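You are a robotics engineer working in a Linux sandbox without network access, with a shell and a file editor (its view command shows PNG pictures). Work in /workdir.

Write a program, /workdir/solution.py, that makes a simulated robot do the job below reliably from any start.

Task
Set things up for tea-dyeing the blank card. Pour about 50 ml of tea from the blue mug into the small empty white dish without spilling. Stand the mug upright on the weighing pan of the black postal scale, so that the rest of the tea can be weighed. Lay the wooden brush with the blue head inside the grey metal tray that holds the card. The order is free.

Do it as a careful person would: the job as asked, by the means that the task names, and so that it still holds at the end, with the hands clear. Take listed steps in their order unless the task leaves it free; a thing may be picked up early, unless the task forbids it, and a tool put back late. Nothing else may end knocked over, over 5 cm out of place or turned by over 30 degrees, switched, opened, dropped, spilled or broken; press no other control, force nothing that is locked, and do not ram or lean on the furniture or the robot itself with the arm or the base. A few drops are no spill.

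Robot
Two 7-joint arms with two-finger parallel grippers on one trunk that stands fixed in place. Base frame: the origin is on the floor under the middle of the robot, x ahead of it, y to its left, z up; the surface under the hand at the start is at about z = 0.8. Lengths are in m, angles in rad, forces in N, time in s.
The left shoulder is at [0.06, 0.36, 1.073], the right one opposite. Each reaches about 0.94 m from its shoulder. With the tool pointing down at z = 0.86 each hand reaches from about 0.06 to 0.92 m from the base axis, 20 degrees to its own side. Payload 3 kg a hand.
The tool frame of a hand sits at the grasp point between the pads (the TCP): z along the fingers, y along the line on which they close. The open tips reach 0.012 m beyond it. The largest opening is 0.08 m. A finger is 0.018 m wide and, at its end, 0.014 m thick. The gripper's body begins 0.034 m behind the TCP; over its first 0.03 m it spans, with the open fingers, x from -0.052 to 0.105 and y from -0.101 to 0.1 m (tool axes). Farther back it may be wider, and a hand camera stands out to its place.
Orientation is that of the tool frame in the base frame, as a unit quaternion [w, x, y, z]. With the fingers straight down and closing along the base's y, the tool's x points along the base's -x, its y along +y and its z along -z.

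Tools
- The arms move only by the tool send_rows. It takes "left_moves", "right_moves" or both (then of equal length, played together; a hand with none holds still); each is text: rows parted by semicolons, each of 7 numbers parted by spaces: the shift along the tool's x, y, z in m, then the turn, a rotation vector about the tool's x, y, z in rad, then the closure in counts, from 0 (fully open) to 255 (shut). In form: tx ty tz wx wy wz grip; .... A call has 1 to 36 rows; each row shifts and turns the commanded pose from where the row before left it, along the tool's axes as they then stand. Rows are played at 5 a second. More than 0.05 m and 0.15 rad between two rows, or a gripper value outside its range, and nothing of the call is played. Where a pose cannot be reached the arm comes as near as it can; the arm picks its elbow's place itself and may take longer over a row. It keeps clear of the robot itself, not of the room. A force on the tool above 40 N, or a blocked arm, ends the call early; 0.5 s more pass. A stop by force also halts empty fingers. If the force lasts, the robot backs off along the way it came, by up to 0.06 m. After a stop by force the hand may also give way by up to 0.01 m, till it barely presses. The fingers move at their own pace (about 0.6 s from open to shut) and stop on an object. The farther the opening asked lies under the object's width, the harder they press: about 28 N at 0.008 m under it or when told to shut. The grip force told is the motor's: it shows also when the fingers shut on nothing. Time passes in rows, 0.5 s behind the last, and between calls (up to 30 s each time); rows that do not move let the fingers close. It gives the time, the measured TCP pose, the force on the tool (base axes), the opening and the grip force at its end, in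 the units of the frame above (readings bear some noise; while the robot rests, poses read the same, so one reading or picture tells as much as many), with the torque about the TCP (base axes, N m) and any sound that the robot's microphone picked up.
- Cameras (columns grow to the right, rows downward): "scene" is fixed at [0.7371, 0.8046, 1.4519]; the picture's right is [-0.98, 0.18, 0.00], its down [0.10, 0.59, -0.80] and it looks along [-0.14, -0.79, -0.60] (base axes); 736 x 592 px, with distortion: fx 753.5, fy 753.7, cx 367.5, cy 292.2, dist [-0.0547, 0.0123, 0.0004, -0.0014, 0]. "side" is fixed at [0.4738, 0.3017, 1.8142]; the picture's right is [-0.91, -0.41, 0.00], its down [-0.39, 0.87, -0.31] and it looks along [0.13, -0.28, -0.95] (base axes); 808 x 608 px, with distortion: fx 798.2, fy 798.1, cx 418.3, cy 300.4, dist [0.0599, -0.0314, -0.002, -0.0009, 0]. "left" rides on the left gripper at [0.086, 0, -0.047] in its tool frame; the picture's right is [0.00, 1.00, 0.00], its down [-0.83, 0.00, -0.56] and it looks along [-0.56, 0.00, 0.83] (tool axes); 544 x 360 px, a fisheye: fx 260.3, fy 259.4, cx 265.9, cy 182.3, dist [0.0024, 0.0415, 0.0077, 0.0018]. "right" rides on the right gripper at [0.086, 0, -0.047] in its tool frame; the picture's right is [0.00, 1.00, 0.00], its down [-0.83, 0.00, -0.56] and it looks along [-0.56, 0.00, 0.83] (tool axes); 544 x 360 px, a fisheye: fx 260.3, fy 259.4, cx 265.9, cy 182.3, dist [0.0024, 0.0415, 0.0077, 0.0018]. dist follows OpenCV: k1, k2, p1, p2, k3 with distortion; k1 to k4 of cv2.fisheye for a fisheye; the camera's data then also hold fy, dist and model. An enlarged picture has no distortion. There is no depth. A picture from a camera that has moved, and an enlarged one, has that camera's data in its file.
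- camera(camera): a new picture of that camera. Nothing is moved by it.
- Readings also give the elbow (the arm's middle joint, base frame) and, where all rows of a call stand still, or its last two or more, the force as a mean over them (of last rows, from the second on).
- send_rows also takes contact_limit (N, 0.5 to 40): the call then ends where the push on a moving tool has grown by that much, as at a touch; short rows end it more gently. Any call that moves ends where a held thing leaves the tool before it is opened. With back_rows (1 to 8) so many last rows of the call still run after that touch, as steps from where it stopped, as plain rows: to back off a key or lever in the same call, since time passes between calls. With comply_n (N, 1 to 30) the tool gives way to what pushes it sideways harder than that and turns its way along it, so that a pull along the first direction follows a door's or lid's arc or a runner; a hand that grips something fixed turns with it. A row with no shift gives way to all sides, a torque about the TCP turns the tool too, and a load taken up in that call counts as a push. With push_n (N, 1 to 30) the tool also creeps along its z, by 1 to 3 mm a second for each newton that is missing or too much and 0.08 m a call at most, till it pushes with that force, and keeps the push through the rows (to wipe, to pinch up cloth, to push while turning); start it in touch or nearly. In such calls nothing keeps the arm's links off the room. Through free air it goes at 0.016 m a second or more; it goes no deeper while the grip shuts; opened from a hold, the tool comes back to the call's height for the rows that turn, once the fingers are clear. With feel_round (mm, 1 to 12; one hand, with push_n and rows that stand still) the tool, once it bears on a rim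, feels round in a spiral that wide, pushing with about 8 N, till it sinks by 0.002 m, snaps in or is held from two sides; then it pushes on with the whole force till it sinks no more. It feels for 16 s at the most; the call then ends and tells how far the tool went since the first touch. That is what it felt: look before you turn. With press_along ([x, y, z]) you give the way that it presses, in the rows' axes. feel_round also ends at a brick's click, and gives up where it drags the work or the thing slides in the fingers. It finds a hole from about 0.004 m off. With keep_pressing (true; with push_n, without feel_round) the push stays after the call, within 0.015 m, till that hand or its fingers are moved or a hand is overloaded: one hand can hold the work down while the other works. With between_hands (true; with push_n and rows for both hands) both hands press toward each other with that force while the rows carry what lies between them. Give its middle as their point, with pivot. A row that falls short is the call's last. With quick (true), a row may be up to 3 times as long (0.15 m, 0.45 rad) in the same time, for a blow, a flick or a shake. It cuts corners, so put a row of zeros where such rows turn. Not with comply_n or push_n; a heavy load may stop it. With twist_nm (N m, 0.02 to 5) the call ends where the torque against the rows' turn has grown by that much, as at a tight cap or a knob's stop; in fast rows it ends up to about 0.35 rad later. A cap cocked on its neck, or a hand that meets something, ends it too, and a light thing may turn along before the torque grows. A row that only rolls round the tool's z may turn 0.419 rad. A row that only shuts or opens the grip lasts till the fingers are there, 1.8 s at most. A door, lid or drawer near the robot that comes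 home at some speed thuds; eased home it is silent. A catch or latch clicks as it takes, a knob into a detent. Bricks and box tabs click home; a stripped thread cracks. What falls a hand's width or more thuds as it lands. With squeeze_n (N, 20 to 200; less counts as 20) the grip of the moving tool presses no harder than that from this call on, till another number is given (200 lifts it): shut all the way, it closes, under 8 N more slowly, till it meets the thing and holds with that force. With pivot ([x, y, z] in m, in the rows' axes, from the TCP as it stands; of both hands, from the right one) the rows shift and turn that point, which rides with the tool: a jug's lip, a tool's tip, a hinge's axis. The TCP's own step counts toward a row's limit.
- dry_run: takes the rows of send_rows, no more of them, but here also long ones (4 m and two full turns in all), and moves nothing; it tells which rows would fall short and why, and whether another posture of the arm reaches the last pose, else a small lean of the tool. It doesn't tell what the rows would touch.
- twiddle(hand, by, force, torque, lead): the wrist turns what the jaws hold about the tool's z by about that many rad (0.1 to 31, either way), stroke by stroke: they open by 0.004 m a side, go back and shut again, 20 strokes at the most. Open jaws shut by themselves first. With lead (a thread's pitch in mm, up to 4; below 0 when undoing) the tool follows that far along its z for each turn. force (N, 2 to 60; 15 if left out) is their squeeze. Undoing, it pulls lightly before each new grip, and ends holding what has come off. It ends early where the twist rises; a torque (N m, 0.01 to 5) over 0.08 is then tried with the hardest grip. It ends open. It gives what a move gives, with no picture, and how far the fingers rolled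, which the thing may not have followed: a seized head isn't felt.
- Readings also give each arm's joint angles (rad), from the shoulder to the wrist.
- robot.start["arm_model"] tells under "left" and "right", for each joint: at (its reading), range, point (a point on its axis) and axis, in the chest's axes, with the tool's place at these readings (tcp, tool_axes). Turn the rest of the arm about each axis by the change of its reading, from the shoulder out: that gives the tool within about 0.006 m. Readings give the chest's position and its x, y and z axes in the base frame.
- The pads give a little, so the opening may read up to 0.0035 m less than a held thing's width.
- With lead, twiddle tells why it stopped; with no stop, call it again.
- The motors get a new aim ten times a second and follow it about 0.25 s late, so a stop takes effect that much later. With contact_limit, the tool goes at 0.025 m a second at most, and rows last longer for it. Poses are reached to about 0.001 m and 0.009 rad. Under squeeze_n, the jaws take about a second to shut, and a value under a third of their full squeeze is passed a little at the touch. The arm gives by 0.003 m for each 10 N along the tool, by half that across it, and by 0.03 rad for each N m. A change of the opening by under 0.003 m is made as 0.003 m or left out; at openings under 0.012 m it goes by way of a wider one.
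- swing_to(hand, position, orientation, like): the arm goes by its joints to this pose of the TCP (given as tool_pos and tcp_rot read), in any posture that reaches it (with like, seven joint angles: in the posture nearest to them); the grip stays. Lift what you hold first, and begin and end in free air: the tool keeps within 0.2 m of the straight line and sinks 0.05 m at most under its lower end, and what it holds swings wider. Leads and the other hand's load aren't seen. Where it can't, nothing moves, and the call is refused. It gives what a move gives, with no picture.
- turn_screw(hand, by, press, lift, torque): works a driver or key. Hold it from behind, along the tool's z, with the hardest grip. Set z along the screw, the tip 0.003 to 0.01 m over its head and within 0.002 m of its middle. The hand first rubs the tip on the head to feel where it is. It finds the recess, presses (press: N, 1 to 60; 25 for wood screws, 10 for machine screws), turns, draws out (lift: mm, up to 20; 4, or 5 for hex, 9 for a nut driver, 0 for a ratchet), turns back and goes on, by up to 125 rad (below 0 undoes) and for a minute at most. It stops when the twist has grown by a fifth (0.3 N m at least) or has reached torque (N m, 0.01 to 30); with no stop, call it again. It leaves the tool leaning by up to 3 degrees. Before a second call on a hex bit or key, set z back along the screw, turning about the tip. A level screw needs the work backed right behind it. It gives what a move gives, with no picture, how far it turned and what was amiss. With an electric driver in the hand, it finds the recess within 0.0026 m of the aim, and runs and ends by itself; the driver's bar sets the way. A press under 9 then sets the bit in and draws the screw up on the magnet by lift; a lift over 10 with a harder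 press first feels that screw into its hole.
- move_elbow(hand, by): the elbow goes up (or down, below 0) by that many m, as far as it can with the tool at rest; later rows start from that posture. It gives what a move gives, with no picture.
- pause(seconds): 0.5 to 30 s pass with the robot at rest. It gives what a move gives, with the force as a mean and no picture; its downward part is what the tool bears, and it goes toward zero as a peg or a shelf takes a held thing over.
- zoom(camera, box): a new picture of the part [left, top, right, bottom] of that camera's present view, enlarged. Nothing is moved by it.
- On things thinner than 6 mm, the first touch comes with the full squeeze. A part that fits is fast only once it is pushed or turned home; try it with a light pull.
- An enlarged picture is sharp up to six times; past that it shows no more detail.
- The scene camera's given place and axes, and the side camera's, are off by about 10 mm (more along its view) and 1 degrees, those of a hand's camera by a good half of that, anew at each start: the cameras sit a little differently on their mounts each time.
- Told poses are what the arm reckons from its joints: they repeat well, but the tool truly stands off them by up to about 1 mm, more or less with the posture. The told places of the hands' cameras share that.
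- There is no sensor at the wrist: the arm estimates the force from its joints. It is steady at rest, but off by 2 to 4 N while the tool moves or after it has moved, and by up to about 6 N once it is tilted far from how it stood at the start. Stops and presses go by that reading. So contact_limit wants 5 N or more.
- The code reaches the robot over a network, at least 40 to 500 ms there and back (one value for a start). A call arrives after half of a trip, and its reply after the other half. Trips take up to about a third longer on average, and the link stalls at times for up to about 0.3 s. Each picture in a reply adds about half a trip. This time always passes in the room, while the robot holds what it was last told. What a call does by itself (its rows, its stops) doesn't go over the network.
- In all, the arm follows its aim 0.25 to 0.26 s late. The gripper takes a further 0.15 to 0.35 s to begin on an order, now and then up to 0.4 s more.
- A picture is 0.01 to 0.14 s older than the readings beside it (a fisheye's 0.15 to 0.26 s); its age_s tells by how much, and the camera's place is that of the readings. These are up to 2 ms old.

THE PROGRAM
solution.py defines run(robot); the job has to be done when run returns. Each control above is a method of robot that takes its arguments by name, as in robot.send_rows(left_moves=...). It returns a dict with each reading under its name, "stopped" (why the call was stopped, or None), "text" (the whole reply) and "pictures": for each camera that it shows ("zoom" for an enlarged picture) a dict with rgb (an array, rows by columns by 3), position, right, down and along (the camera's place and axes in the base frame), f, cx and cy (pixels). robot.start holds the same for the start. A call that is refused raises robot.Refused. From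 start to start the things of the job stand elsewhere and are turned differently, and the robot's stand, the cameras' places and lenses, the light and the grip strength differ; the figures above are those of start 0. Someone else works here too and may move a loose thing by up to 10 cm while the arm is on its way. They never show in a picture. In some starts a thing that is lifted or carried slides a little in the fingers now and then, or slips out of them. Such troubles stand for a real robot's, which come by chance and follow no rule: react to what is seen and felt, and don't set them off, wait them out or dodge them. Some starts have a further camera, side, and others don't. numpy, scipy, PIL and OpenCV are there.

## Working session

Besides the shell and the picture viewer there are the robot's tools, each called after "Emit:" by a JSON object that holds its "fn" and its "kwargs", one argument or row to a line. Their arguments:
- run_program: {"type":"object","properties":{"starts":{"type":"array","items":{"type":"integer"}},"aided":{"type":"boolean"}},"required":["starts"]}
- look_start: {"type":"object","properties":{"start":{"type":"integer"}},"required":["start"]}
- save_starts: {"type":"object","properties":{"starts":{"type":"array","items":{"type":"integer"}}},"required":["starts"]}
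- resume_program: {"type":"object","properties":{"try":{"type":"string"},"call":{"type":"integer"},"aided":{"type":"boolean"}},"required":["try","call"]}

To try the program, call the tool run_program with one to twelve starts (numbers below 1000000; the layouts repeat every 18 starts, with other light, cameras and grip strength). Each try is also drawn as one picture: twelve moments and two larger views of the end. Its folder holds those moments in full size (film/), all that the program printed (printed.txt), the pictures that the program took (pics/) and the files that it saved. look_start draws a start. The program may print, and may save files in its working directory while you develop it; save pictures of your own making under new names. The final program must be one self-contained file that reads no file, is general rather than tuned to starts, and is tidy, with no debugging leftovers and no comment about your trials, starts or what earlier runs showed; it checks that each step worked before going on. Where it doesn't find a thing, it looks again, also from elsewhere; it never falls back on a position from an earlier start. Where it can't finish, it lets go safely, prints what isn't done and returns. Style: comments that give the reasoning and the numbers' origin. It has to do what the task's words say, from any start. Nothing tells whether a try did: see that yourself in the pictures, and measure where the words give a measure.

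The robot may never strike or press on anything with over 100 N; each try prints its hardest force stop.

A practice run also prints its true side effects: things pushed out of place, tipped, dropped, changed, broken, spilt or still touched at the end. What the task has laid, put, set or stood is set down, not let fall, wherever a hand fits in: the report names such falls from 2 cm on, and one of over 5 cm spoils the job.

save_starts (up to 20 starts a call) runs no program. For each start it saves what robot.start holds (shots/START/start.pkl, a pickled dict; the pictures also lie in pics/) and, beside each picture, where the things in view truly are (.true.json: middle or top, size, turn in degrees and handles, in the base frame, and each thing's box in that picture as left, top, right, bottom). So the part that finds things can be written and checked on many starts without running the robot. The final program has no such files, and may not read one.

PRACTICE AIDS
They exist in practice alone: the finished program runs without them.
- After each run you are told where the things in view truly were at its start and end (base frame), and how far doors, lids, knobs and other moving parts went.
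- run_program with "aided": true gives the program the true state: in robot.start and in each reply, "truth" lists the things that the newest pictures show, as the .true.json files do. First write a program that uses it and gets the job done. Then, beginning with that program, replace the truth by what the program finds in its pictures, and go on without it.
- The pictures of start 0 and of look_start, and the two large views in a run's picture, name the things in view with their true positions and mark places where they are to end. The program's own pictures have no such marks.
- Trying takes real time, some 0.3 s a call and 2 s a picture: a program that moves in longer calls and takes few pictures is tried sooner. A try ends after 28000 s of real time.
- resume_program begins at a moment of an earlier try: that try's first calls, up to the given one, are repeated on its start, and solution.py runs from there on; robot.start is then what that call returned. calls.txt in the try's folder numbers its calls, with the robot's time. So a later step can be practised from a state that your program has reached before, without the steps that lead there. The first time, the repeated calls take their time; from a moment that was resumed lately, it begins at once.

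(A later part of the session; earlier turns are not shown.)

```bash
cd /workdir/dev && ls -la . src && wc -l src/*
```

```text
.:
total 13736
drwxr-xr-x 6 agent agent    4096 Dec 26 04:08 .
drwxr-xr-x 7 agent agent    4096 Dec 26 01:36 ..
-rw-r--r-- 1 agent agent    3508 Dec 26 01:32 base0.py
-rwxr-xr-x 1 agent agent     387 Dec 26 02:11 build.sh
-rw-r--r-- 1 agent agent    2482 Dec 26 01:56 cal1.py
-rw-r--r-- 1 agent agent    1715 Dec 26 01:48 common.py
-rw-r--r-- 1 agent agent     507 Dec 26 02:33 disp.py
-rw-r--r-- 1 agent agent    1161 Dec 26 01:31 e1.py
-rw-r--r-- 1 agent agent    2432 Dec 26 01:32 e2.py
-rw-r--r-- 1 agent agent    1781 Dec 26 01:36 e3.py
-rw-r--r-- 1 agent agent    1646 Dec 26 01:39 e4.py
-rw-r--r-- 1 agent agent    1440 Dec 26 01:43 e5.py
-rw-r--r-- 1 agent agent    1623 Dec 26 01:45 e6.py
-rw-r--r-- 1 agent agent     883 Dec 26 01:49 e7.py
drwxr-xr-x 2 agent agent    4096 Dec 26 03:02 exp
-rw-r--r-- 1 agent agent     947 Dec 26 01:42 g1.py
-rw-r--r-- 1 agent agent 2588287 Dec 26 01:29 hand.png
-rwxr-xr-x 1 agent agent     167 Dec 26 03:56 lg.sh
-rw-r--r-- 1 agent agent    1355 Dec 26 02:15 lib.py
-rw-r--r-- 1 agent agent  708027 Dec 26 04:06 m.png
-rw-r--r-- 1 agent agent  586313 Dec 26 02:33 m2.png
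-rw-r--r-- 1 agent agent     440 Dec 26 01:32 mont.py
-rw-r--r-- 1 agent agent     456 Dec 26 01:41 montr.py
-rw-r--r-- 1 agent agent 2668739 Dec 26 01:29 scene0.png
-rw-r--r-- 1 agent agent 2634433 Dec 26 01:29 scene1.png
-rw-r--r-- 1 agent agent 2719519 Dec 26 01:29 scene2.png
-rw-r--r-- 1 agent agent     773 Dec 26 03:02 sim1.py
-rw-r--r-- 1 agent agent    1379 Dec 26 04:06 sm.py
drwxr-xr-x 2 agent agent    4096 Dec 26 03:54 src
drwxr-xr-x 2 agent agent    4096 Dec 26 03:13 src_v1
drwxr-xr-x 2 agent agent    4096 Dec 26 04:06 src_v2
-rw-r--r-- 1 agent agent     694 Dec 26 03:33 t1.py
-rw-r--r-- 1 agent agent     892 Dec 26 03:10 t2.py
-rw-r--r-- 1 agent agent     239 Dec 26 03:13 t3.py
-rw-r--r-- 1 agent agent    1158 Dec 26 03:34 t4.py
-rw-r--r-- 1 agent agent     558 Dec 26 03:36 t5.py
-rw-r--r-- 1 agent agent    1720 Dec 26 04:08 t6.py
-rw-r--r-- 1 agent agent    1549 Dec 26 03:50 t7.py
-rw-r--r-- 1 agent agent    1168 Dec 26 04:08 t8.py
-rw-r--r-- 1 agent agent    1707 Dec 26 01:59 t_find.py
-rw-r--r-- 1 agent agent 2003181 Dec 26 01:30 top.png
-rwxr-xr-x 1 agent agent     147 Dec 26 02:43 x.sh

src:
total 112
drwxr-xr-x 2 agent agent  4096 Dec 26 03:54 .
drwxr-xr-x 6 agent agent  4096 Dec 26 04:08 ..
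-rw-r--r-- 1 agent agent  1809 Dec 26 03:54 a_head.py
-rw-r--r-- 1 agent agent  7039 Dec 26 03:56 b_view.py
-rw-r--r-- 1 agent agent  3435 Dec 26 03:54 c_cal.py
-rw-r--r-- 1 agent agent 18038 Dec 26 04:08 d_find.py
-rw-r--r-- 1 agent agent  5879 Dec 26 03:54 e_close.py
-rw-r--r-- 1 agent agent  6626 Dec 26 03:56 f_arm.py
-rw-r--r-- 1 agent agent 15537 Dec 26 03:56 g_room.py
-rw-r--r-- 1 agent agent 14949 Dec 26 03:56 h_mug.py
-rw-r--r-- 1 agent agent  8332 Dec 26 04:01 i_brush.py
-rw-r--r-- 1 agent agent   416 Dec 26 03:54 j_run.py
-rw-r--r-- 1 agent agent  1853 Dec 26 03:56 z_dev.py
   64 src/a_head.py
  134 src/b_view.py
   65 src/c_cal.py
  332 src/d_find.py
  105 src/e_close.py
  150 src/f_arm.py
  275 src/g_room.py
  287 src/h_mug.py
  159 src/i_brush.py
   12 src/j_run.py
   34 src/z_dev.py
 1617 total
```

```bash
cd /workdir/dev && cat src/a_head.py src/b_view.py src/c_cal.py
```

```text
"""Set things up for tea-dyeing: pour 50 ml of tea, weigh the mug, lay the brush in the tray."""
import functools
import itertools

import cv2
import numpy as np
from scipy import ndimage
from scipy.optimize import least_squares
from scipy.spatial.transform import Rotation

UP = np.array([0.0, 0.0, 1.0])


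def turn(rotvec):
    return Rotation.from_rotvec(rotvec).as_matrix()


def heading(angle):
    """The level unit vector(s) at an angle from the base's x."""
    angle = np.asarray(angle, float)
    return np.stack([np.cos(angle), np.sin(angle), np.zeros_like(angle)], -1)


def wrap(angle):
    return (angle + np.pi) % (2 * np.pi) - np.pi


def unit(vectors):
    return vectors / np.maximum(np.linalg.norm(vectors, axis=-1, keepdims=True), 1e-12)


def frame(position, rotation=np.eye(3)):
    """A pose as a 4 by 4 matrix; many positions or rotations give many poses."""
    pose = np.zeros(np.broadcast_shapes(np.shape(position)[:-1], np.shape(rotation)[:-2]) + (4, 4))
    pose[..., :3, :3], pose[..., :3, 3], pose[..., 3, 3] = rotation, position, 1.0
    return pose


def level_pose(position, yaw):
    return frame(position, np.stack([heading(yaw), heading(yaw + np.pi / 2), 0 * heading(yaw) + UP], -1))


def placed(pose, points):
    """Points given in a pose's frame, in the frame around it; for many poses, a cloud for each."""
    shift = pose[..., None, :3, 3] if pose.ndim > 2 else pose[:3, 3]
    return np.asarray(points) @ np.swapaxes(pose[..., :3, :3], -1, -2) + shift


def raised(pose, height):
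    return frame(height * UP) @ pose


def bearing(vector):
    return np.arctan2(vector[1], vector[0])


def level_distance(first, second):
    return np.linalg.norm(np.subtract(first, second)[..., :2], axis=-1)


class Trouble(Exception):
    """A step that can't be finished."""


# ------------------------------------------------------------------ pictures

class View:
    """A camera's picture. `hiding` lists clouds of points that block the sight. For a hand's
    camera, `mount` is its shift and turn off its told place, and `opening` that of the fingers."""

    def __init__(self, picture, hiding=(), mount=np.zeros(6), opening=None):
        self.picture, self.hiding, self.mount, self.opening = picture, hiding, mount, opening
        self.rgb = np.asarray(picture["rgb"], np.float32)
        axes = np.array([picture["right"], picture["down"], picture["along"]], float).T
        axes = Rotation.from_matrix(axes).as_matrix()
        self.position = np.array(picture["position"], float) + axes @ mount[:3]
        self.axes = axes @ turn(mount[3:])
        self.focal = np.array([picture["f"], picture.get("fy", picture["f"])], float)
        self.centre = np.array([picture["cx"], picture["cy"]], float)
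        self.fisheye = picture.get("model") == "fisheye"

    def pixels(self, points):
        local = (np.asarray(points, float) - self.position) @ self.axes
        if self.fisheye:
            across = np.hypot(local[..., 0], local[..., 1]) + 1e-12
            angle = np.arctan2(across, local[..., 2])
            bent = angle * np.polyval([*self.picture["dist"][3::-1], 1.0], angle ** 2)
            flat = local[..., :2] * (bent / across)[..., None]
        else:
            flat = local[..., :2] / np.maximum(local[..., 2:], 1e-4)
        return flat * self.focal + self.centre

    def shows(self, pixels, margin=2):
        rows, columns = self.rgb.shape[:2]
        return ((pixels >= margin) & (pixels <= np.array([columns, rows]) - 1 - margin)).all(-1)

    def zoom(self, robot, camera, place, radius):
        """An enlarged picture of what lies within `radius` of a place; None if that is out of view."""
        middle = self.pixels(place)
        half = self.focal[0] * radius / np.linalg.norm(place - self.position)
        box = np.clip([middle - half, middle + half], 0, self.rgb.shape[1::-1]).astype(int)
        if np.ptp(box, axis=0).min() < half:
            return None
        picture = robot.zoom(camera=camera, box=box.ravel().tolist())["pictures"]["zoom"]
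        return View(picture, self.hiding, self.mount, self.opening)

    def shadow(self, clouds):
        """An image that is 1 where the convex hulls of these clouds of points cover it."""
        covered = np.zeros(self.rgb.shape[:2], np.float32)
        for points in clouds:
            corners = np.clip(np.rint(self.pixels(points)), -5000, 5000).astype(np.int32)
            cv2.fillConvexPoly(covered, cv2.convexHull(corners), 1.0)
        return covered

    def brightness(self):
        """Log brightness: a step in it means the same in shade and in full light."""
        return np.log(self.rgb.mean(-1) + 12.0)

    def balanced(self):
        """The picture with the light's colour cast taken out."""
        rgb = cv2.GaussianBlur(self.rgb, (0, 0), 0.6)
        logs = np.log(rgb + 8.0)
        level = logs.mean(-1)
        # The room is white and grey for the most part; burnt-out pixels no longer show the cast.
        plain = (level > np.percentile(level, 40)) & (self.rgb.max(-1) < 250) & (np.ptp(logs, axis=-1) < 0.4)
        cast = np.median((logs - level[..., None])[plain], 0) if plain.any() else 0.0
        return np.exp(logs - cast) - 8.0

    def blueness(self):
        return self.balanced[..., 2] - self.balanced[..., 0]

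    def colours(self):
        """Images that are 1 where a pixel has that colour, by the ratios of red, green and blue."""
        red, green, blue = np.moveaxis(np.log(self.balanced + 8.0), -1, 0)
        masks = {"blue": (blue - red > 0.33) & (green - red > 0.0) & (blue - green > 0.15),
                 "wood": (red - blue > 0.5) & (red - green > 0.15) & (green - blue > 0.2),
                 "purple": (blue - green > 0.35) & (red - green > 0.15),
                 "green": (green - red > 0.25) & (green - blue > 0.2),
                 "red": (red - green > 0.5) & (np.abs(green - blue) < 0.25)}
        return {name: mask.astype(np.float32) for name, mask in masks.items()}


def sample(image, pixels):
    """The image's values at an array of pixel places (of any shape)."""
    at = [pixels[..., 1], pixels[..., 0]]
    if image.ndim == 2:
        return ndimage.map_coordinates(image, at, order=1, mode="nearest")
    return np.stack([sample(image[..., k], pixels) for k in range(image.shape[2])], -1)


def outline_in_picture(view, outline):
    """An outline is (points, tangents, outward). Gives its pixels and outward unit normals."""
    points, tangents, outward = outline
    pixels = view.pixels(points)
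    along = unit(view.pixels(points + 1e-4 * tangents) - pixels)
    normals = np.stack([along[..., 1], -along[..., 0]], -1)
    side = ((view.pixels(points + 1e-4 * outward) - pixels) * normals).sum(-1)
    return pixels, normals * np.where(side < 0, -1.0, 1.0)[..., None]


def fit_outline(view, image, model, start, spread, reaches, floor, polarity=1):
    """Fit model(parameters) -> outline to the edges of an image.

    Each round looks `reach` pixels to either side of every outline point for the steepest step
    (rising outward with polarity 1, of either sign with 0) and solves for the parameters, which
    are held near `start` within `spread`. Gives them, and for each point whether it lies on a
    step of at least `floor` a pixel.
    """
    start, spread = np.array(start, float), np.array(spread, float)
    found = start.copy()
    for reach in reaches:
        pixels, normals = outline_in_picture(view, model(found))
        offsets = np.arange(-reach - 1, reach + 1.01, 0.5)
        profile = sample(image, pixels[:, None] + offsets[:, None] * normals[:, None])
        slope = np.gradient(profile, 0.5, axis=1)
        slope = np.abs(slope) if polarity == 0 else polarity * slope
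        slope = ndimage.gaussian_filter1d(slope, 1.0, axis=1, mode="nearest")
        best = slope[:, 1:-1].argmax(1) + 1
        before, peak, after = (slope[np.arange(len(best)), best + k] for k in (-1, 0, 1))
        fraction = np.clip(0.5 * (after - before) / np.maximum(2 * peak - before - after, 1e-9), -1, 1)
        edges = pixels + (offsets[best] + 0.5 * fraction)[:, None] * normals
        usable = (peak > floor) & view.shows(edges)

        def misfit(scaled):
            return ((view.pixels(model(start + scaled * spread)[0]) - edges) * normals).sum(-1)

        def residuals(scaled, width=max(0.5, reach / 4)):
            # Cauchy weighting of the edges alone: stray edges count little, the prior in full.
            off = misfit(scaled)[usable]
            return np.r_[np.sign(off) * 2 * width * np.sqrt(np.log1p((off / width) ** 2)), scaled]

        scaled = least_squares(residuals, (found - start) / spread, max_nfev=15).x
        found = start + scaled * spread
    return found, usable & (np.abs(misfit(scaled)) < max(1.0, reaches[-1] / 2))


# ------------------------------------------------------------------ the hand's own camera

# The camera's told axes (columns: right, down, along) and place in the tool frame.
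CAMERA_AXES = np.array([[0.0, -0.8269, -0.5624], [1.0, 0.0, 0.0], [0.0, -0.5624, 0.8269]])
CAMERA_PLACE = np.array([0.0857, 0.0, -0.0478])
# The black pad of a fully open finger, as a box in the tool frame (measured in its pictures).
PAD_X, PAD_INNER, PAD_OUTER, PAD_TOP, PAD_END = 0.0092, 0.0401, 0.0485, -0.005, 0.009


def pad_outline():
    """The edges of both pads that the camera sees against something lighter."""
    x, inner, outer, top, end = PAD_X, PAD_INNER, PAD_OUTER, PAD_TOP, PAD_END
    edges = [((x, outer, top + 0.002), (x, outer, end - 0.002), (0, 1, 0)),
             ((x, inner + 0.001, end), (x, outer - 0.0015, end), (0, 0, 1)),
             ((-x, inner + 0.001, top), (-x, outer - 0.002, top), (0, 0, -1)),
             ((-x, inner, top + 0.001), (-x, inner, top + 0.005), (0, -1, 0)),
             ((0.003 - x, outer, top), (x - 0.003, outer, top), (0, 1, 0))]
    rows = [np.array([point, unit(np.subtract(last, first)), outward]) * (1, side, 1)
            for side in (1, -1) for first, last, outward in edges
            for point in np.linspace(first, last, 6)]
    return tuple(np.stack(rows, 1))


def measure_mount(picture):
    """How the camera sits off its told place, from where it sees the open fingers' pads.

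    The told place is off by up to 15 mm. Tied to the pads, whatever lies near the fingers is
    measured to about a millimetre. Gives the mount and the share of the pads' edges found.
    """
    view = View({**picture, "position": np.zeros(3), "right": (1, 0, 0), "down": (0, 1, 0),
                 "along": (0, 0, 1)})
    points, tangents, outward = pad_outline()

    def model(mount):
        axes = CAMERA_AXES @ turn(mount[3:])
        return (points - CAMERA_PLACE - CAMERA_AXES @ mount[:3]) @ axes, tangents @ axes, outward @ axes

    image = cv2.GaussianBlur(view.brightness(), (0, 0), 0.7)
    across, along = np.arange(-0.012, 0.0121, 0.001), np.arange(-0.020, 0.0201, 0.002)
    shifts = np.stack(np.meshgrid(across, across, along), -1).reshape(-1, 3)
    normals = outline_in_picture(view, model(np.zeros(6)))[1]
    pixels = view.pixels(model(np.zeros(6))[0] - shifts[:, None])
    step = sample(image, pixels + 2.5 * normals) - sample(image, pixels - 2.5 * normals)
    start = np.r_[shifts[np.clip(step, -0.5, 0.7).mean(1).argmax()], np.zeros(3)]
    mount, on_edge = fit_outline(view, image, model, start, [0.005] * 6, (4, 2, 2), 0.05)
    return mount, on_edge.mean()


def in_sight(view, points):
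    """Which points a camera sees, past its own hand and whatever else hides them."""
    pixels = view.pixels(points)
    seen = view.shows(pixels)
    if view.hiding:
        seen &= sample(cv2.dilate(view.shadow(view.hiding), np.ones((9, 9))), pixels) < 0.5
    if view.opening is None:
        return seen
    sight = unit((np.asarray(points) - view.position) @ view.axes)
    in_tool = sight @ CAMERA_AXES.T
    # Where the line of sight crosses the plane of the fingers.
    crossing = CAMERA_PLACE + in_tool * (CAMERA_PLACE[0] / np.maximum(-in_tool[..., :1], 1e-6))
    y, z = np.abs(crossing[..., 1]), crossing[..., 2]
    hidden = (z < -0.022) | ((z < 0.020) & (y > view.opening / 2 - 0.012) & (y < view.opening / 2 + 0.045))
    return seen & (sight[..., 2] > 0.38) & ~hidden
```

```bash
cd /workdir/dev && cat src/d_find.py src/e_close.py
```

```text
# ------------------------------------------------------------------ the things (sizes in m)

COUNTER_Z = 0.8
COUNTER_DEPTH = 0.45
MUG_HEIGHT, MUG_RADIUS, MUG_BODY, MUG_FOOT = 0.095, 0.040, 0.039, 0.037
MUG_DEPTH, MUG_BORE = 0.0885, 0.0343
MUG_GLAZE = 0.0382          # radius at which the blue glaze meets the white on top of the rim
# The middle line of the handle: distance from the mug's axis, height over its foot.
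MUG_HANDLE = np.array([(0.047, 0.081), (0.056, 0.081), (0.065, 0.074), (0.071, 0.060),
                       (0.069, 0.046), (0.060, 0.033), (0.049, 0.026)])
DISH_HEIGHT, DISH_RADIUS = 0.030, 0.042
DISH_RIDGE = 0.0412         # radius of the top of its rim
TIN_HEIGHT, TIN_RADIUS = 0.022, 0.035
SCALE_SIZE, SCALE_HEIGHT = (0.22, 0.17), 0.018
SCALE_DISPLAY, SCALE_PAN = -0.086, 0.018    # their middles along the scale's length
TRAY_SIZE, TRAY_HEIGHT = (0.24, 0.18), 0.014
BRUSH_LENGTH, BRUSH_WIDTH, BRUSH_HEAD, BRUSH_THICKNESS = 0.206, 0.036, 0.058, 0.008


class Thing:
    """Where something stands: `place` (x, y, z), its `yaw`, and whatever else was measured.

    To the hands it is a block: a rectangle of `size`, grown by `radius`, that ends at `top`.
    """

    def __init__(self, place, yaw=0.0, size=(0.0, 0.0), radius=0.0, top=None, **more):
        self.place, self.yaw = np.array(place, float), float(yaw)
        self.size, self.radius = np.array(size, float), radius
        self.top = self.place[2] if top is None else top
        self.__dict__.update(more)

    def pose(self):
        return level_pose(self.place, self.yaw)

    def local(self, points):
        """Points in the thing's own level axes."""
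        return (np.asarray(points) - self.place) @ self.pose()[:3, :3]

    def beside(self, points):
        """How far points are outside the thing, seen from above."""
        local = np.abs(self.local(points))
        along, across = local[..., 0] - self.size[0] / 2, local[..., 1] - self.size[1] / 2
        return (np.hypot(np.maximum(along, 0), np.maximum(across, 0))
                + np.minimum(np.maximum(along, across), 0) - self.radius)

    def gaps(self, points):
        return np.maximum(self.beside(points), points[..., 2] - self.top)


class Survey:
    """Pictures laid over one another as a map of the counter, or of its part `around` a thing."""

    def __init__(self, views, around=None, reach=0.28, cell=0.002):
        low, high = (0.30, -0.62), (1.04, 0.66)
        if around is not None:
            low, high = around.place - reach, around.place + reach
        self.xs, self.ys = (np.arange(low[k], high[k], cell) for k in (0, 1))
        self.cells = np.stack(np.meshgrid(self.xs, self.ys, [0.0], indexing="ij"), -1)[:, :, 0]
        self.views, self.cell = views, cell
        self.laid = {}

    def lay(self, images, height):
        """Each view's image at that height over the counter, and where the view has sight."""
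        if height not in self.laid:
            points = self.cells + (COUNTER_Z + height) * UP
            self.laid[height] = ([view.pixels(points).astype(np.float32) for view in self.views],
                                 np.array([in_sight(view, points) for view in self.views]))
        pixels, seen = self.laid[height]
        return np.array([cv2.remap(image.astype(np.float32), at, None, cv2.INTER_LINEAR)
                         for image, at in zip(images, pixels)]), seen

    def colour(self, name, height):
        """The share of the views in which each cell has that colour."""
        maps, seen = self.lay([view.colours[name] for view in self.views], height)
        return (maps * seen).sum(0) / np.maximum(seen.sum(0), 1)

    def edges(self, height):
        """Edge strength (0 to 1) with the doubled angle of its normal as two layers; sight as a third.

        Doubling makes it blind to which side is lighter, since glare turns the tray from dark to
        white; faint edges count almost as much as strong ones, since the dish is white on white.
        """
        # Enlarged pictures are finer than the map; smoothing them first takes out their grain.
        images = [view.brightness() if view.fisheye else cv2.GaussianBlur(view.brightness(), (0, 0), 1.5)
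                  for view in self.views]
        maps, seen = self.lay(images, height)
        total = np.zeros(maps.shape[1:], complex)
        for image, mask in zip(maps, seen):
            slope = ndimage.gaussian_filter(image, 0.7, (1, 0)) + 1j * ndimage.gaussian_filter(image, 0.7, (0, 1))
            total += mask * slope ** 2 / (np.abs(slope) ** 2 + 0.02 ** 2)
        total /= np.maximum(seen.sum(0), 1)
        return [cv2.GaussianBlur(layer.astype(np.float32), (0, 0), 0.8)
                for layer in (total.real, total.imag, seen.any(0))]

    def match(self, edges, outline):
        """For an outline centred on each cell: the share of it that lies along edges, and that is in sight."""
        points, outward = outline[0], outline[2]
        spots = np.rint(points[:, :2] / self.cell).astype(int)
        half = np.abs(spots).max()
        doubled = (outward[:, 0] + 1j * outward[:, 1]) ** 2
        sums = []
        for layer, weights in zip(edges, (doubled.real, doubled.imag, 1.0)):
            kernel = np.zeros((2 * half + 1,) * 2, np.float32)
            np.add.at(kernel, tuple((spots + half).T), weights / len(points))
            sums.append(cv2.filter2D(layer, -1, kernel, borderType=cv2.BORDER_CONSTANT))
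        return sums[0] + sums[1], sums[2]

    def best(self, score, allowed, height):
        cell = np.unravel_index(np.where(allowed, score, -1).argmax(), score.shape)
        return self.cells[cell] + (COUNTER_Z + height) * UP, score[cell] if allowed[cell] else -1

    def best_rectangle(self, size, height, allowed, yaws=np.radians(np.arange(-90, 90, 4))):
        """The rectangle that best lies along the edges. Up to three fifths of it may be out of sight."""
        edges = self.edges(height)

        def best_at(yaw):
            found, seen = self.match(edges, rectangle_outline((0, 0, 0), yaw, size))
            place, score = self.best(found / np.maximum(seen, 0.4), allowed, height)
            return Thing(place, yaw, size, score=score)

        rough = max(map(best_at, yaws), key=lambda one: one.score)
        return max(map(best_at, rough.yaw + np.radians([-2, -1, 0, 1, 2])), key=lambda one: one.score)

    def rings(self, radius, height, least=6):
        """For each cell, how well the worse half of a ring round it lies along the edges.

        A corner or a handle fits a part of a ring; only a round thing fits it on all sides.
        Of the ring's eight arcs, `least` should be in sight.
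        """
        edges = self.edges(height)
        arcs = np.linspace(0, 2 * np.pi, 120, endpoint=False).reshape(8, -1)
        found, seen = np.stack([self.match(edges, circle_outline(np.zeros(3), radius, arc)) for arc in arcs], 1)
        scores = np.sort(np.where(seen > 0.6, found / np.maximum(seen, 0.6), 1.0), 0)
        half = ((seen > 0.6).sum(0) + 1) // 2
        return (scores * (np.arange(8)[:, None, None] < half)).sum(0) / np.maximum(half, least / 2)

    def off(self, things, margin):
        """The cells that are further than `margin` outside these things."""
        clear = np.ones(self.cells.shape[:2], bool)
        for thing in things:
            if thing is not None:
                clear &= thing.beside(self.cells) > margin
        return clear

    def blobs(self, mask):
        """The connected patches of a mask as arrays of cells, largest first."""
        labels, count = ndimage.label(mask, np.ones((3, 3)))
        sizes = np.bincount(labels.ravel(), minlength=count + 1)[1:]
        return [self.cells[labels == label + 1] for label in np.argsort(-sizes)[:6]]


def rectangle_outline(place, yaw, size, gap=0.004):
    """A level rectangle's sides, short of the corners, which may be rounded."""
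    rows = []
    for side in range(4):
        outward, along = heading(yaw + side * np.pi / 2), heading(yaw + (side + 1) * np.pi / 2)
        half = size[1 - side % 2] / 2 - 0.012
        rows += [(place + outward * size[side % 2] / 2 + along * at, along, outward)
                 for at in np.arange(-half, half, gap)]
    return tuple(np.stack(rows, 1))


def circle_outline(centre, radius, angles=np.linspace(0, 2 * np.pi, 120, endpoint=False)):
    return centre + radius * heading(angles), heading(angles + np.pi / 2), heading(angles)


def find_wall(survey):
    """The x of the wall, erring to the near side."""
    middle = np.abs(survey.ys - 0.05) < 0.35
    lines = np.sqrt(np.clip(survey.edges(0.0)[0][:, middle].mean(1), 0, None))
    # Three long edges: the foot of the wall, and the counter's front 0.44 and 0.458 m before it.
    score = sum(np.interp(survey.xs - before, survey.xs, lines, left=0.0) for before in (0.0, 0.44, 0.458))
    return survey.xs[score.argmax()] - 0.006


def find_scale(survey, on_counter):
    """The scale, with its yaw pointing from the display to the pan; None if it isn't seen."""
    maps, seen = survey.lay([view.brightness() for view in survey.views], SCALE_HEIGHT)
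    # Glare lies elsewhere in each view, so the darkest view tells the top's own shade.
    shade = np.array([image - np.percentile(image[mask & on_counter], 75) if (mask & on_counter).any() else image
                      for image, mask in zip(maps, seen)])
    shade = np.where(seen, shade, 0.0).min(0)
    dark = ndimage.uniform_filter((shade < -1.0).astype(float), round(0.14 / survey.cell))
    scale = survey.best_rectangle(SCALE_SIZE, SCALE_HEIGHT, on_counter & (dark > 0.5))
    if scale.score < 0.35:
        return None
    local = scale.local(survey.cells)
    ends = [np.median(shade[(np.abs(local[..., 0] - side * SCALE_DISPLAY) < 0.010) & (np.abs(local[..., 1]) < 0.026)])
            for side in (1, -1)]
    if ends[1] > ends[0]:
        scale.yaw = wrap(scale.yaw + np.pi)
    return scale


def find_tray(survey, on_counter, scale):
    """The tray: a rectangle of its size that is not the scale; or None."""
    tray = survey.best_rectangle(TRAY_SIZE, TRAY_HEIGHT, on_counter & survey.off([scale], 0.06))
    return tray if tray.score > 0.3 else None


def find_rings(survey, allowed, radius, height):
    """Up to three places where a round thing of that size may stand, the likeliest first."""
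    score, found = survey.rings(radius, height), []
    for _ in range(3):
        place, fit = survey.best(score, allowed & survey.off(found, 0.01), height)
        if fit > 0.15:
            found.append(Thing(place, radius=radius, score=fit))
    return found


def confirm_dish(view, near, within=0.015, least=6):
    """The dish, if a close or enlarged picture shows its rim `within` that far of there; else None."""
    survey = Survey([view], near, within + 0.05, 0.001)
    close = level_distance(survey.cells, near.place) < within
    place, score = survey.best(survey.rings(DISH_RIDGE, DISH_HEIGHT, least), close, DISH_HEIGHT)
    print("dish", np.round(place, 4), round(float(score), 2), round(float(survey.rings(TIN_RADIUS, TIN_HEIGHT)[close].max()), 2), in_sight(view, circle_outline(place, DISH_RIDGE)[0]).mean().round(2))  #DEV
    # The paste tin is pale and round too, but a little smaller.
    if score < max(0.48, survey.rings(TIN_RADIUS, TIN_HEIGHT)[close].max() - 0.05):
        return None
    return Thing(place, radius=DISH_RADIUS, score=score)


def still_there(view, thing):
    """Whether a rectangular thing's edges lie within 0.016 m of where they were, and no better elsewhere."""
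    survey, height = Survey([view], thing), thing.top - COUNTER_Z
    apart = level_distance(survey.cells, thing.place)
    here, elsewhere = (survey.best_rectangle(thing.size, height, apart < reach, thing.yaw + np.radians([-4, 0, 4]))
                       for reach in (0.016, 0.12))
    print("there", np.round(here.place - thing.place, 3), round(float(here.score), 2), np.round(elsewhere.place - thing.place, 3), round(float(elsewhere.score), 2))  #DEV
    return here.score > max(0.4, elsewhere.score - 0.1)


def mug_votes(views, feet):
    """For each place that a mug's foot might have: the signs for it less those against, and their number."""
    votes, counts = 0, 0
    for view in views:
        sight = view.position - feet.mean(0)
        half = np.arccos(min(MUG_RADIUS / np.hypot(*sight[:2]), 0.7))
        front = heading(bearing(sight) + half * np.linspace(-0.8, 0.8, 7))
        flanks = heading(bearing(sight) + half * np.array([-1, 1]))
        # Blue on the wall that faces the camera; not blue beside it, before it, or in the opening.
        inside = [front * (MUG_BODY - 0.001) + height * UP for height in (0.014, 0.035, 0.060, 0.087)]
        outside = [flanks * (MUG_RADIUS + 0.006) + height * UP for height in (0.015, 0.04, 0.06, 0.08)]
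        outside += [front * (MUG_RADIUS + 0.006), front * 0.030 + MUG_HEIGHT * UP]
        for offsets, sign in ((inside, 1), (outside, -1)):
            points = feet[:, None] + np.vstack(offsets)
            seen = in_sight(view, points)
            blue = sample(view.colours["blue"], view.pixels(points))
            votes, counts = votes + (sign * (2 * blue - 1) * seen).sum(1), counts + seen.sum(1)
    return votes, counts


def find_mug(survey, on_counter, scale):
    """The mug: `place` is the middle of its rim and `yaw` points to its handle; or None."""
    steps = np.arange(-0.05, 0.0501, 0.0025)
    # From steeply above, the mug may show less blue than the brush's head.
    for blob in survey.blobs(on_counter & (survey.colour("blue", 0.045) > 0.6))[:2]:
        feet = blob.mean(0) + COUNTER_Z * UP + np.stack(np.meshgrid(steps, steps, [0.0]), -1).reshape(-1, 3)
        if scale is not None:
            feet[scale.beside(feet) < 0, 2] = scale.top
        votes, counts = mug_votes(survey.views, feet)
        best = votes.argmax()
        if DEVOPT.get("v"): print("mugvote", np.round(feet[best], 3), round(votes[best]), counts[best])  #DEV
        if votes[best] > max(25, 0.6 * counts[best]):
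            return Thing(feet[best] + MUG_HEIGHT * UP, handle_yaw(survey.views, feet[best]), radius=MUG_RADIUS,
                         score=votes[best] / counts[best])
    return None


def handle_yaw(views, foot):
    """The direction in which a handle would explain the blue seen outside the mug's body."""
    yaws = np.radians(np.arange(0, 360, 4))
    arcs = foot + heading(yaws)[:, None] * MUG_HANDLE[:, :1] + MUG_HANDLE[:, 1:] * UP
    body = np.vstack([circle_outline(foot + height * UP, MUG_RADIUS + 0.003)[0] for height in (0, MUG_HEIGHT)])
    votes = np.zeros(len(yaws))
    for view in views:
        pixels = view.pixels(arcs)
        telling = in_sight(view, arcs) & (sample(view.shadow([body]), pixels) < 0.5)
        votes += ((2 * sample(view.colours["blue"], pixels) - 1) * telling).sum(1)
    return wrap(yaws[ndimage.gaussian_filter1d(votes, 1.5, mode="wrap").argmax()])


def find_brush(survey, on_counter):
    """The brush: `place` is its middle and `yaw` points to its head; or None."""
    wood, blue = (survey.colour(name, BRUSH_THICKNESS * 0.75) for name in ("wood", "blue"))
    best = None
    for blob in survey.blobs(on_counter & (ndimage.gaussian_filter(wood, 0.8) > 0.4)):
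        if len(blob) < 60:
            break
        axis = np.linalg.svd(blob - blob.mean(0), full_matrices=False)[2][0]
        for ahead in (axis, -axis):
            aside = np.cross(UP, ahead)
            middles = blob.mean(0) + np.arange(-0.06, 0.11, 0.001)[:, None] * ahead

            def share(layer, first, last, width):
                strip = (np.linspace(first, last, 12)[:, None, None] * ahead
                         + np.array([-width, 0, width])[:, None] * aside).reshape(-1, 3)
                cells = ((middles[:, None] + strip)[..., :2] - survey.cells[0, 0, :2]) / survey.cell
                return sample(layer, cells[..., ::-1]).mean(1)

            # Wood from the tail to the neck and no further, then blue to the tip.
            tail, neck, tip = -BRUSH_LENGTH / 2, BRUSH_LENGTH / 2 - BRUSH_HEAD, BRUSH_LENGTH / 2
            handle, head = share(wood, tail + 0.015, neck, 0.003), share(blue, neck, tip, 0.008)
            ends = (share(wood, neck - 0.01, neck, 0.003) - share(wood, neck, neck + 0.01, 0.003)
                    + share(wood, tail, tail + 0.02, 0.003) - share(wood, tail - 0.02, tail, 0.003))
            score = handle + 0.5 * head + 0.25 * ends
            at = score.argmax()
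            if handle[at] > 0.45 and head[at] > 0.3 and (best is None or score[at] > best.score):
                best = Thing(middles[at] + (COUNTER_Z + BRUSH_THICKNESS) * UP, bearing(ahead),
                             (BRUSH_LENGTH, BRUSH_WIDTH), score=score[at])
    return best


def find_bystanders(survey, on_counter):
    """What else could be in the way of a hand or its load, by colour, as lists of upright cylinders."""
    found = {}
    # The spray bottle is 0.1 m wide and 0.225 m tall, the sponge 0.09 by 0.06 m and 0.032 m tall;
    # the red things are the wax pellets in their tray, which is 0.09 by 0.07 m, and the tools for them.
    for colour, level, foot, radius, height, count in (("purple", 0.005, 0.065, 0.055, 0.23, 1),
                                                       ("green", 0.03, 0.13, 0.058, 0.033, 1),
                                                       ("red", 0.008, 0.13, 0.06, 0.013, 3)):
        # Grown by 0.01 m, so that labels and gaps don't split a patch.
        patches = ndimage.maximum_filter(survey.colour(colour, level) > 0.45, 11)
        for blob in survey.blobs(on_counter & patches)[:count]:
            if len(blob) * survey.cell ** 2 > 0.0015:
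                # A tall thing is smeared over the map behind its foot.
                away = min((level_distance(blob, view.position) for view in survey.views), key=np.min)
                place = blob[away < away.min() + foot].mean(0) + COUNTER_Z * UP
                found.setdefault(colour, []).append(Thing(place, radius=radius, top=COUNTER_Z + height))
    return found


# ------------------------------------------------------------------ measuring from close by

# Standing, the mug can only be elsewhere on the top; held, it can only sink and tilt between the pads.
STANDING_SPREAD = (0.006, 0.006, 0.001, 0.004, 0.004)
HELD_SPREAD = (0.0006, 0.0015, 0.006, 0.1, 0.04)


def held_volume(tilt):
    """The ml that the mug holds when tilted so far: its bore below the level of the lip."""
    across = np.linspace(-MUG_BORE, MUG_BORE, 200)
    depth = np.clip(MUG_DEPTH - np.multiply.outer(np.tan(tilt), MUG_BORE - across), 0, None)
    return 1e6 * (2 * np.sqrt(MUG_BORE ** 2 - across ** 2) * depth).sum(-1) * (across[1] - across[0])


def tilt_holding(volume):
    tilts = np.radians(np.arange(89.0, -0.1, -0.25))
    return np.interp(volume, held_volume(tilts), tilts)


def fit_rim(view, mug):
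    """The middle of a standing mug's rim, from the line where its blue glaze ends; or None."""
    reach = view.focal[0] / np.linalg.norm(mug.place - view.position) * 0.001
    centre, on_edge = fit_outline(view, view.blueness(), lambda at: circle_outline(at, MUG_GLAZE), mug.place,
                                  [0.01, 0.01, 0.004], np.ceil(reach * np.array([8, 4, 1.5, 0.6])), 1.5)
    print("rim", np.round(centre, 4), round(on_edge.mean(), 2))  #DEV
    return centre if on_edge.mean() > 0.45 and abs(centre[2] - mug.place[2]) < 0.006 else None


def tea_depth(view, rim):
    """How far under the rim the tea stands: where the white far wall turns dark; or None."""
    far = bearing(rim - view.position) + np.radians(np.arange(-40, 41, 4))
    depths = np.arange(0.005, MUG_DEPTH, 0.00025)
    points = rim + MUG_BORE * heading(far) - depths[:, None, None] * UP
    sight = points - view.position
    opening = view.position + sight * (rim[2] - view.position[2]) / sight[..., 2:]
    inside = level_distance(opening, rim) < MUG_BORE - 0.001
    shade = np.log(sample(cv2.GaussianBlur(view.rgb[..., 1:].mean(-1), (0, 0), 1.0), view.pixels(points)) + 6.0)
    drop = -ndimage.gaussian_filter1d(shade, 3, axis=0, order=1, mode="nearest") * inside
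    # The tea may still be rocking a little, so the line may lie aslant.
    aside = np.sin(far - far.mean())
    rows = np.arange(len(depths))[:, None]
    lines = [ndimage.map_coordinates(drop, np.broadcast_arrays(rows + slant * aside, np.arange(len(far))), order=1).mean(1)
             for slant in np.arange(-12, 13, 2)]
    strength = np.max(lines, 0)
    print("level", round(depths[strength.argmax()], 4), round(strength.max(), 3))  #DEV
    return depths[strength.argmax()] if strength.max() > 0.02 else None


def mug_outline(view, pose, handle, tcp):
    """The edge of the mug's blue body in a view, in the mug's own frame: both flanks, the foot, the rim.

    What is outside the picture or near the handle or the fingers is left out.
    """
    eye, tcp = placed(np.linalg.inv(pose), [view.position, tcp])
    facing, half = bearing(eye), np.arccos(min(MUG_BODY / np.hypot(*eye[:2]), 1.0))
    rows = [(MUG_BODY * heading(angle) - depth * UP, UP, heading(angle))
            for angle in (facing - half, facing + half) for depth in np.linspace(0.012, 0.084, 9)]
    for angle in facing + half * np.linspace(-0.8, 0.8, 21):
        outward, along = heading(angle), heading(angle + np.pi / 2)
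        rows += [(MUG_FOOT * outward - (MUG_HEIGHT - 0.003) * UP, along, -UP),
                 (MUG_GLAZE * outward, along, UP)]
    outline = np.stack(rows, 1)
    points = outline[0]
    arc = heading(handle) * MUG_HANDLE[:, :1] + (MUG_HANDLE[:, 1:] - MUG_HEIGHT) * UP
    apart = np.linalg.norm(unit(points - eye)[:, None] - unit(arc - eye), axis=-1) * np.linalg.norm(arc - eye, axis=-1)
    clear = (apart.min(1) > 0.010) & (np.linalg.norm(points - tcp, axis=1) > 0.017)
    return outline[:, clear & view.shows(view.pixels(placed(pose, points)), 6)]


def placed_outline(pose, outline):
    return placed(pose, outline[0]), *(outline[1:] @ pose[:3, :3].T)


def shifted_mug(pose, tcp, change):
    """A mug's pose shifted along its x, y and z, and tilted about its x and y at the TCP."""
    pivot = placed(np.linalg.inv(pose), tcp)
    return pose @ frame(pivot, turn(change[..., 3:] @ np.eye(2, 3))) @ frame(change[..., :3] - pivot)


def slid_mug(view, last, handle, tcp):
    """Roughly how a held mug hangs now: since its last pose it may have sunk, swung and drooped."""
    outline = mug_outline(view, last, handle, tcp)
    normals = outline_in_picture(view, placed_outline(last, outline))[1]
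    changes = np.stack(np.meshgrid(0.0, 0.0, np.arange(0.002, -0.025, -0.002), np.radians(np.arange(-16, 17, 2)),
                                   np.radians(np.arange(-4, 21, 2))), -1).reshape(-1, 5)
    poses = shifted_mug(last, tcp, changes)
    pixels, image = view.pixels(placed(poses, outline[0])), view.blueness()
    steps = np.clip(sample(image, pixels - 4 * normals) - sample(image, pixels + 4 * normals), -15, 15) / 15
    return poses[(steps.mean(1) - 0.01 * np.linalg.norm(changes / HELD_SPREAD, axis=1)).argmax()]


def fit_mug(view, guess, handle, tcp, spread):
    """The pose of a mug right before the hand, and the share of its outline that was found.

    A mug's pose has its origin in the middle of the rim and z up its axis; `handle` is the
    handle's direction in it. `spread` is how far it may be off the guess, as for shifted_mug.
    """
    outline = mug_outline(view, guess, handle, tcp)
    reaches = (20, 9, 4, 2) if spread is STANDING_SPREAD else (7, 4, 2)
    change, on_edge = fit_outline(view, view.blueness(), lambda by: placed_outline(shifted_mug(guess, tcp, by), outline),
                                  np.zeros(5), spread, reaches, 2.0, -1)
    print("mugfit", np.round(change[:3] * 1000, 1), np.round(np.degrees(change[3:]), 1), len(on_edge), round(on_edge.mean(), 2))  #DEV
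    return shifted_mug(guess, tcp, change), on_edge.mean()
```

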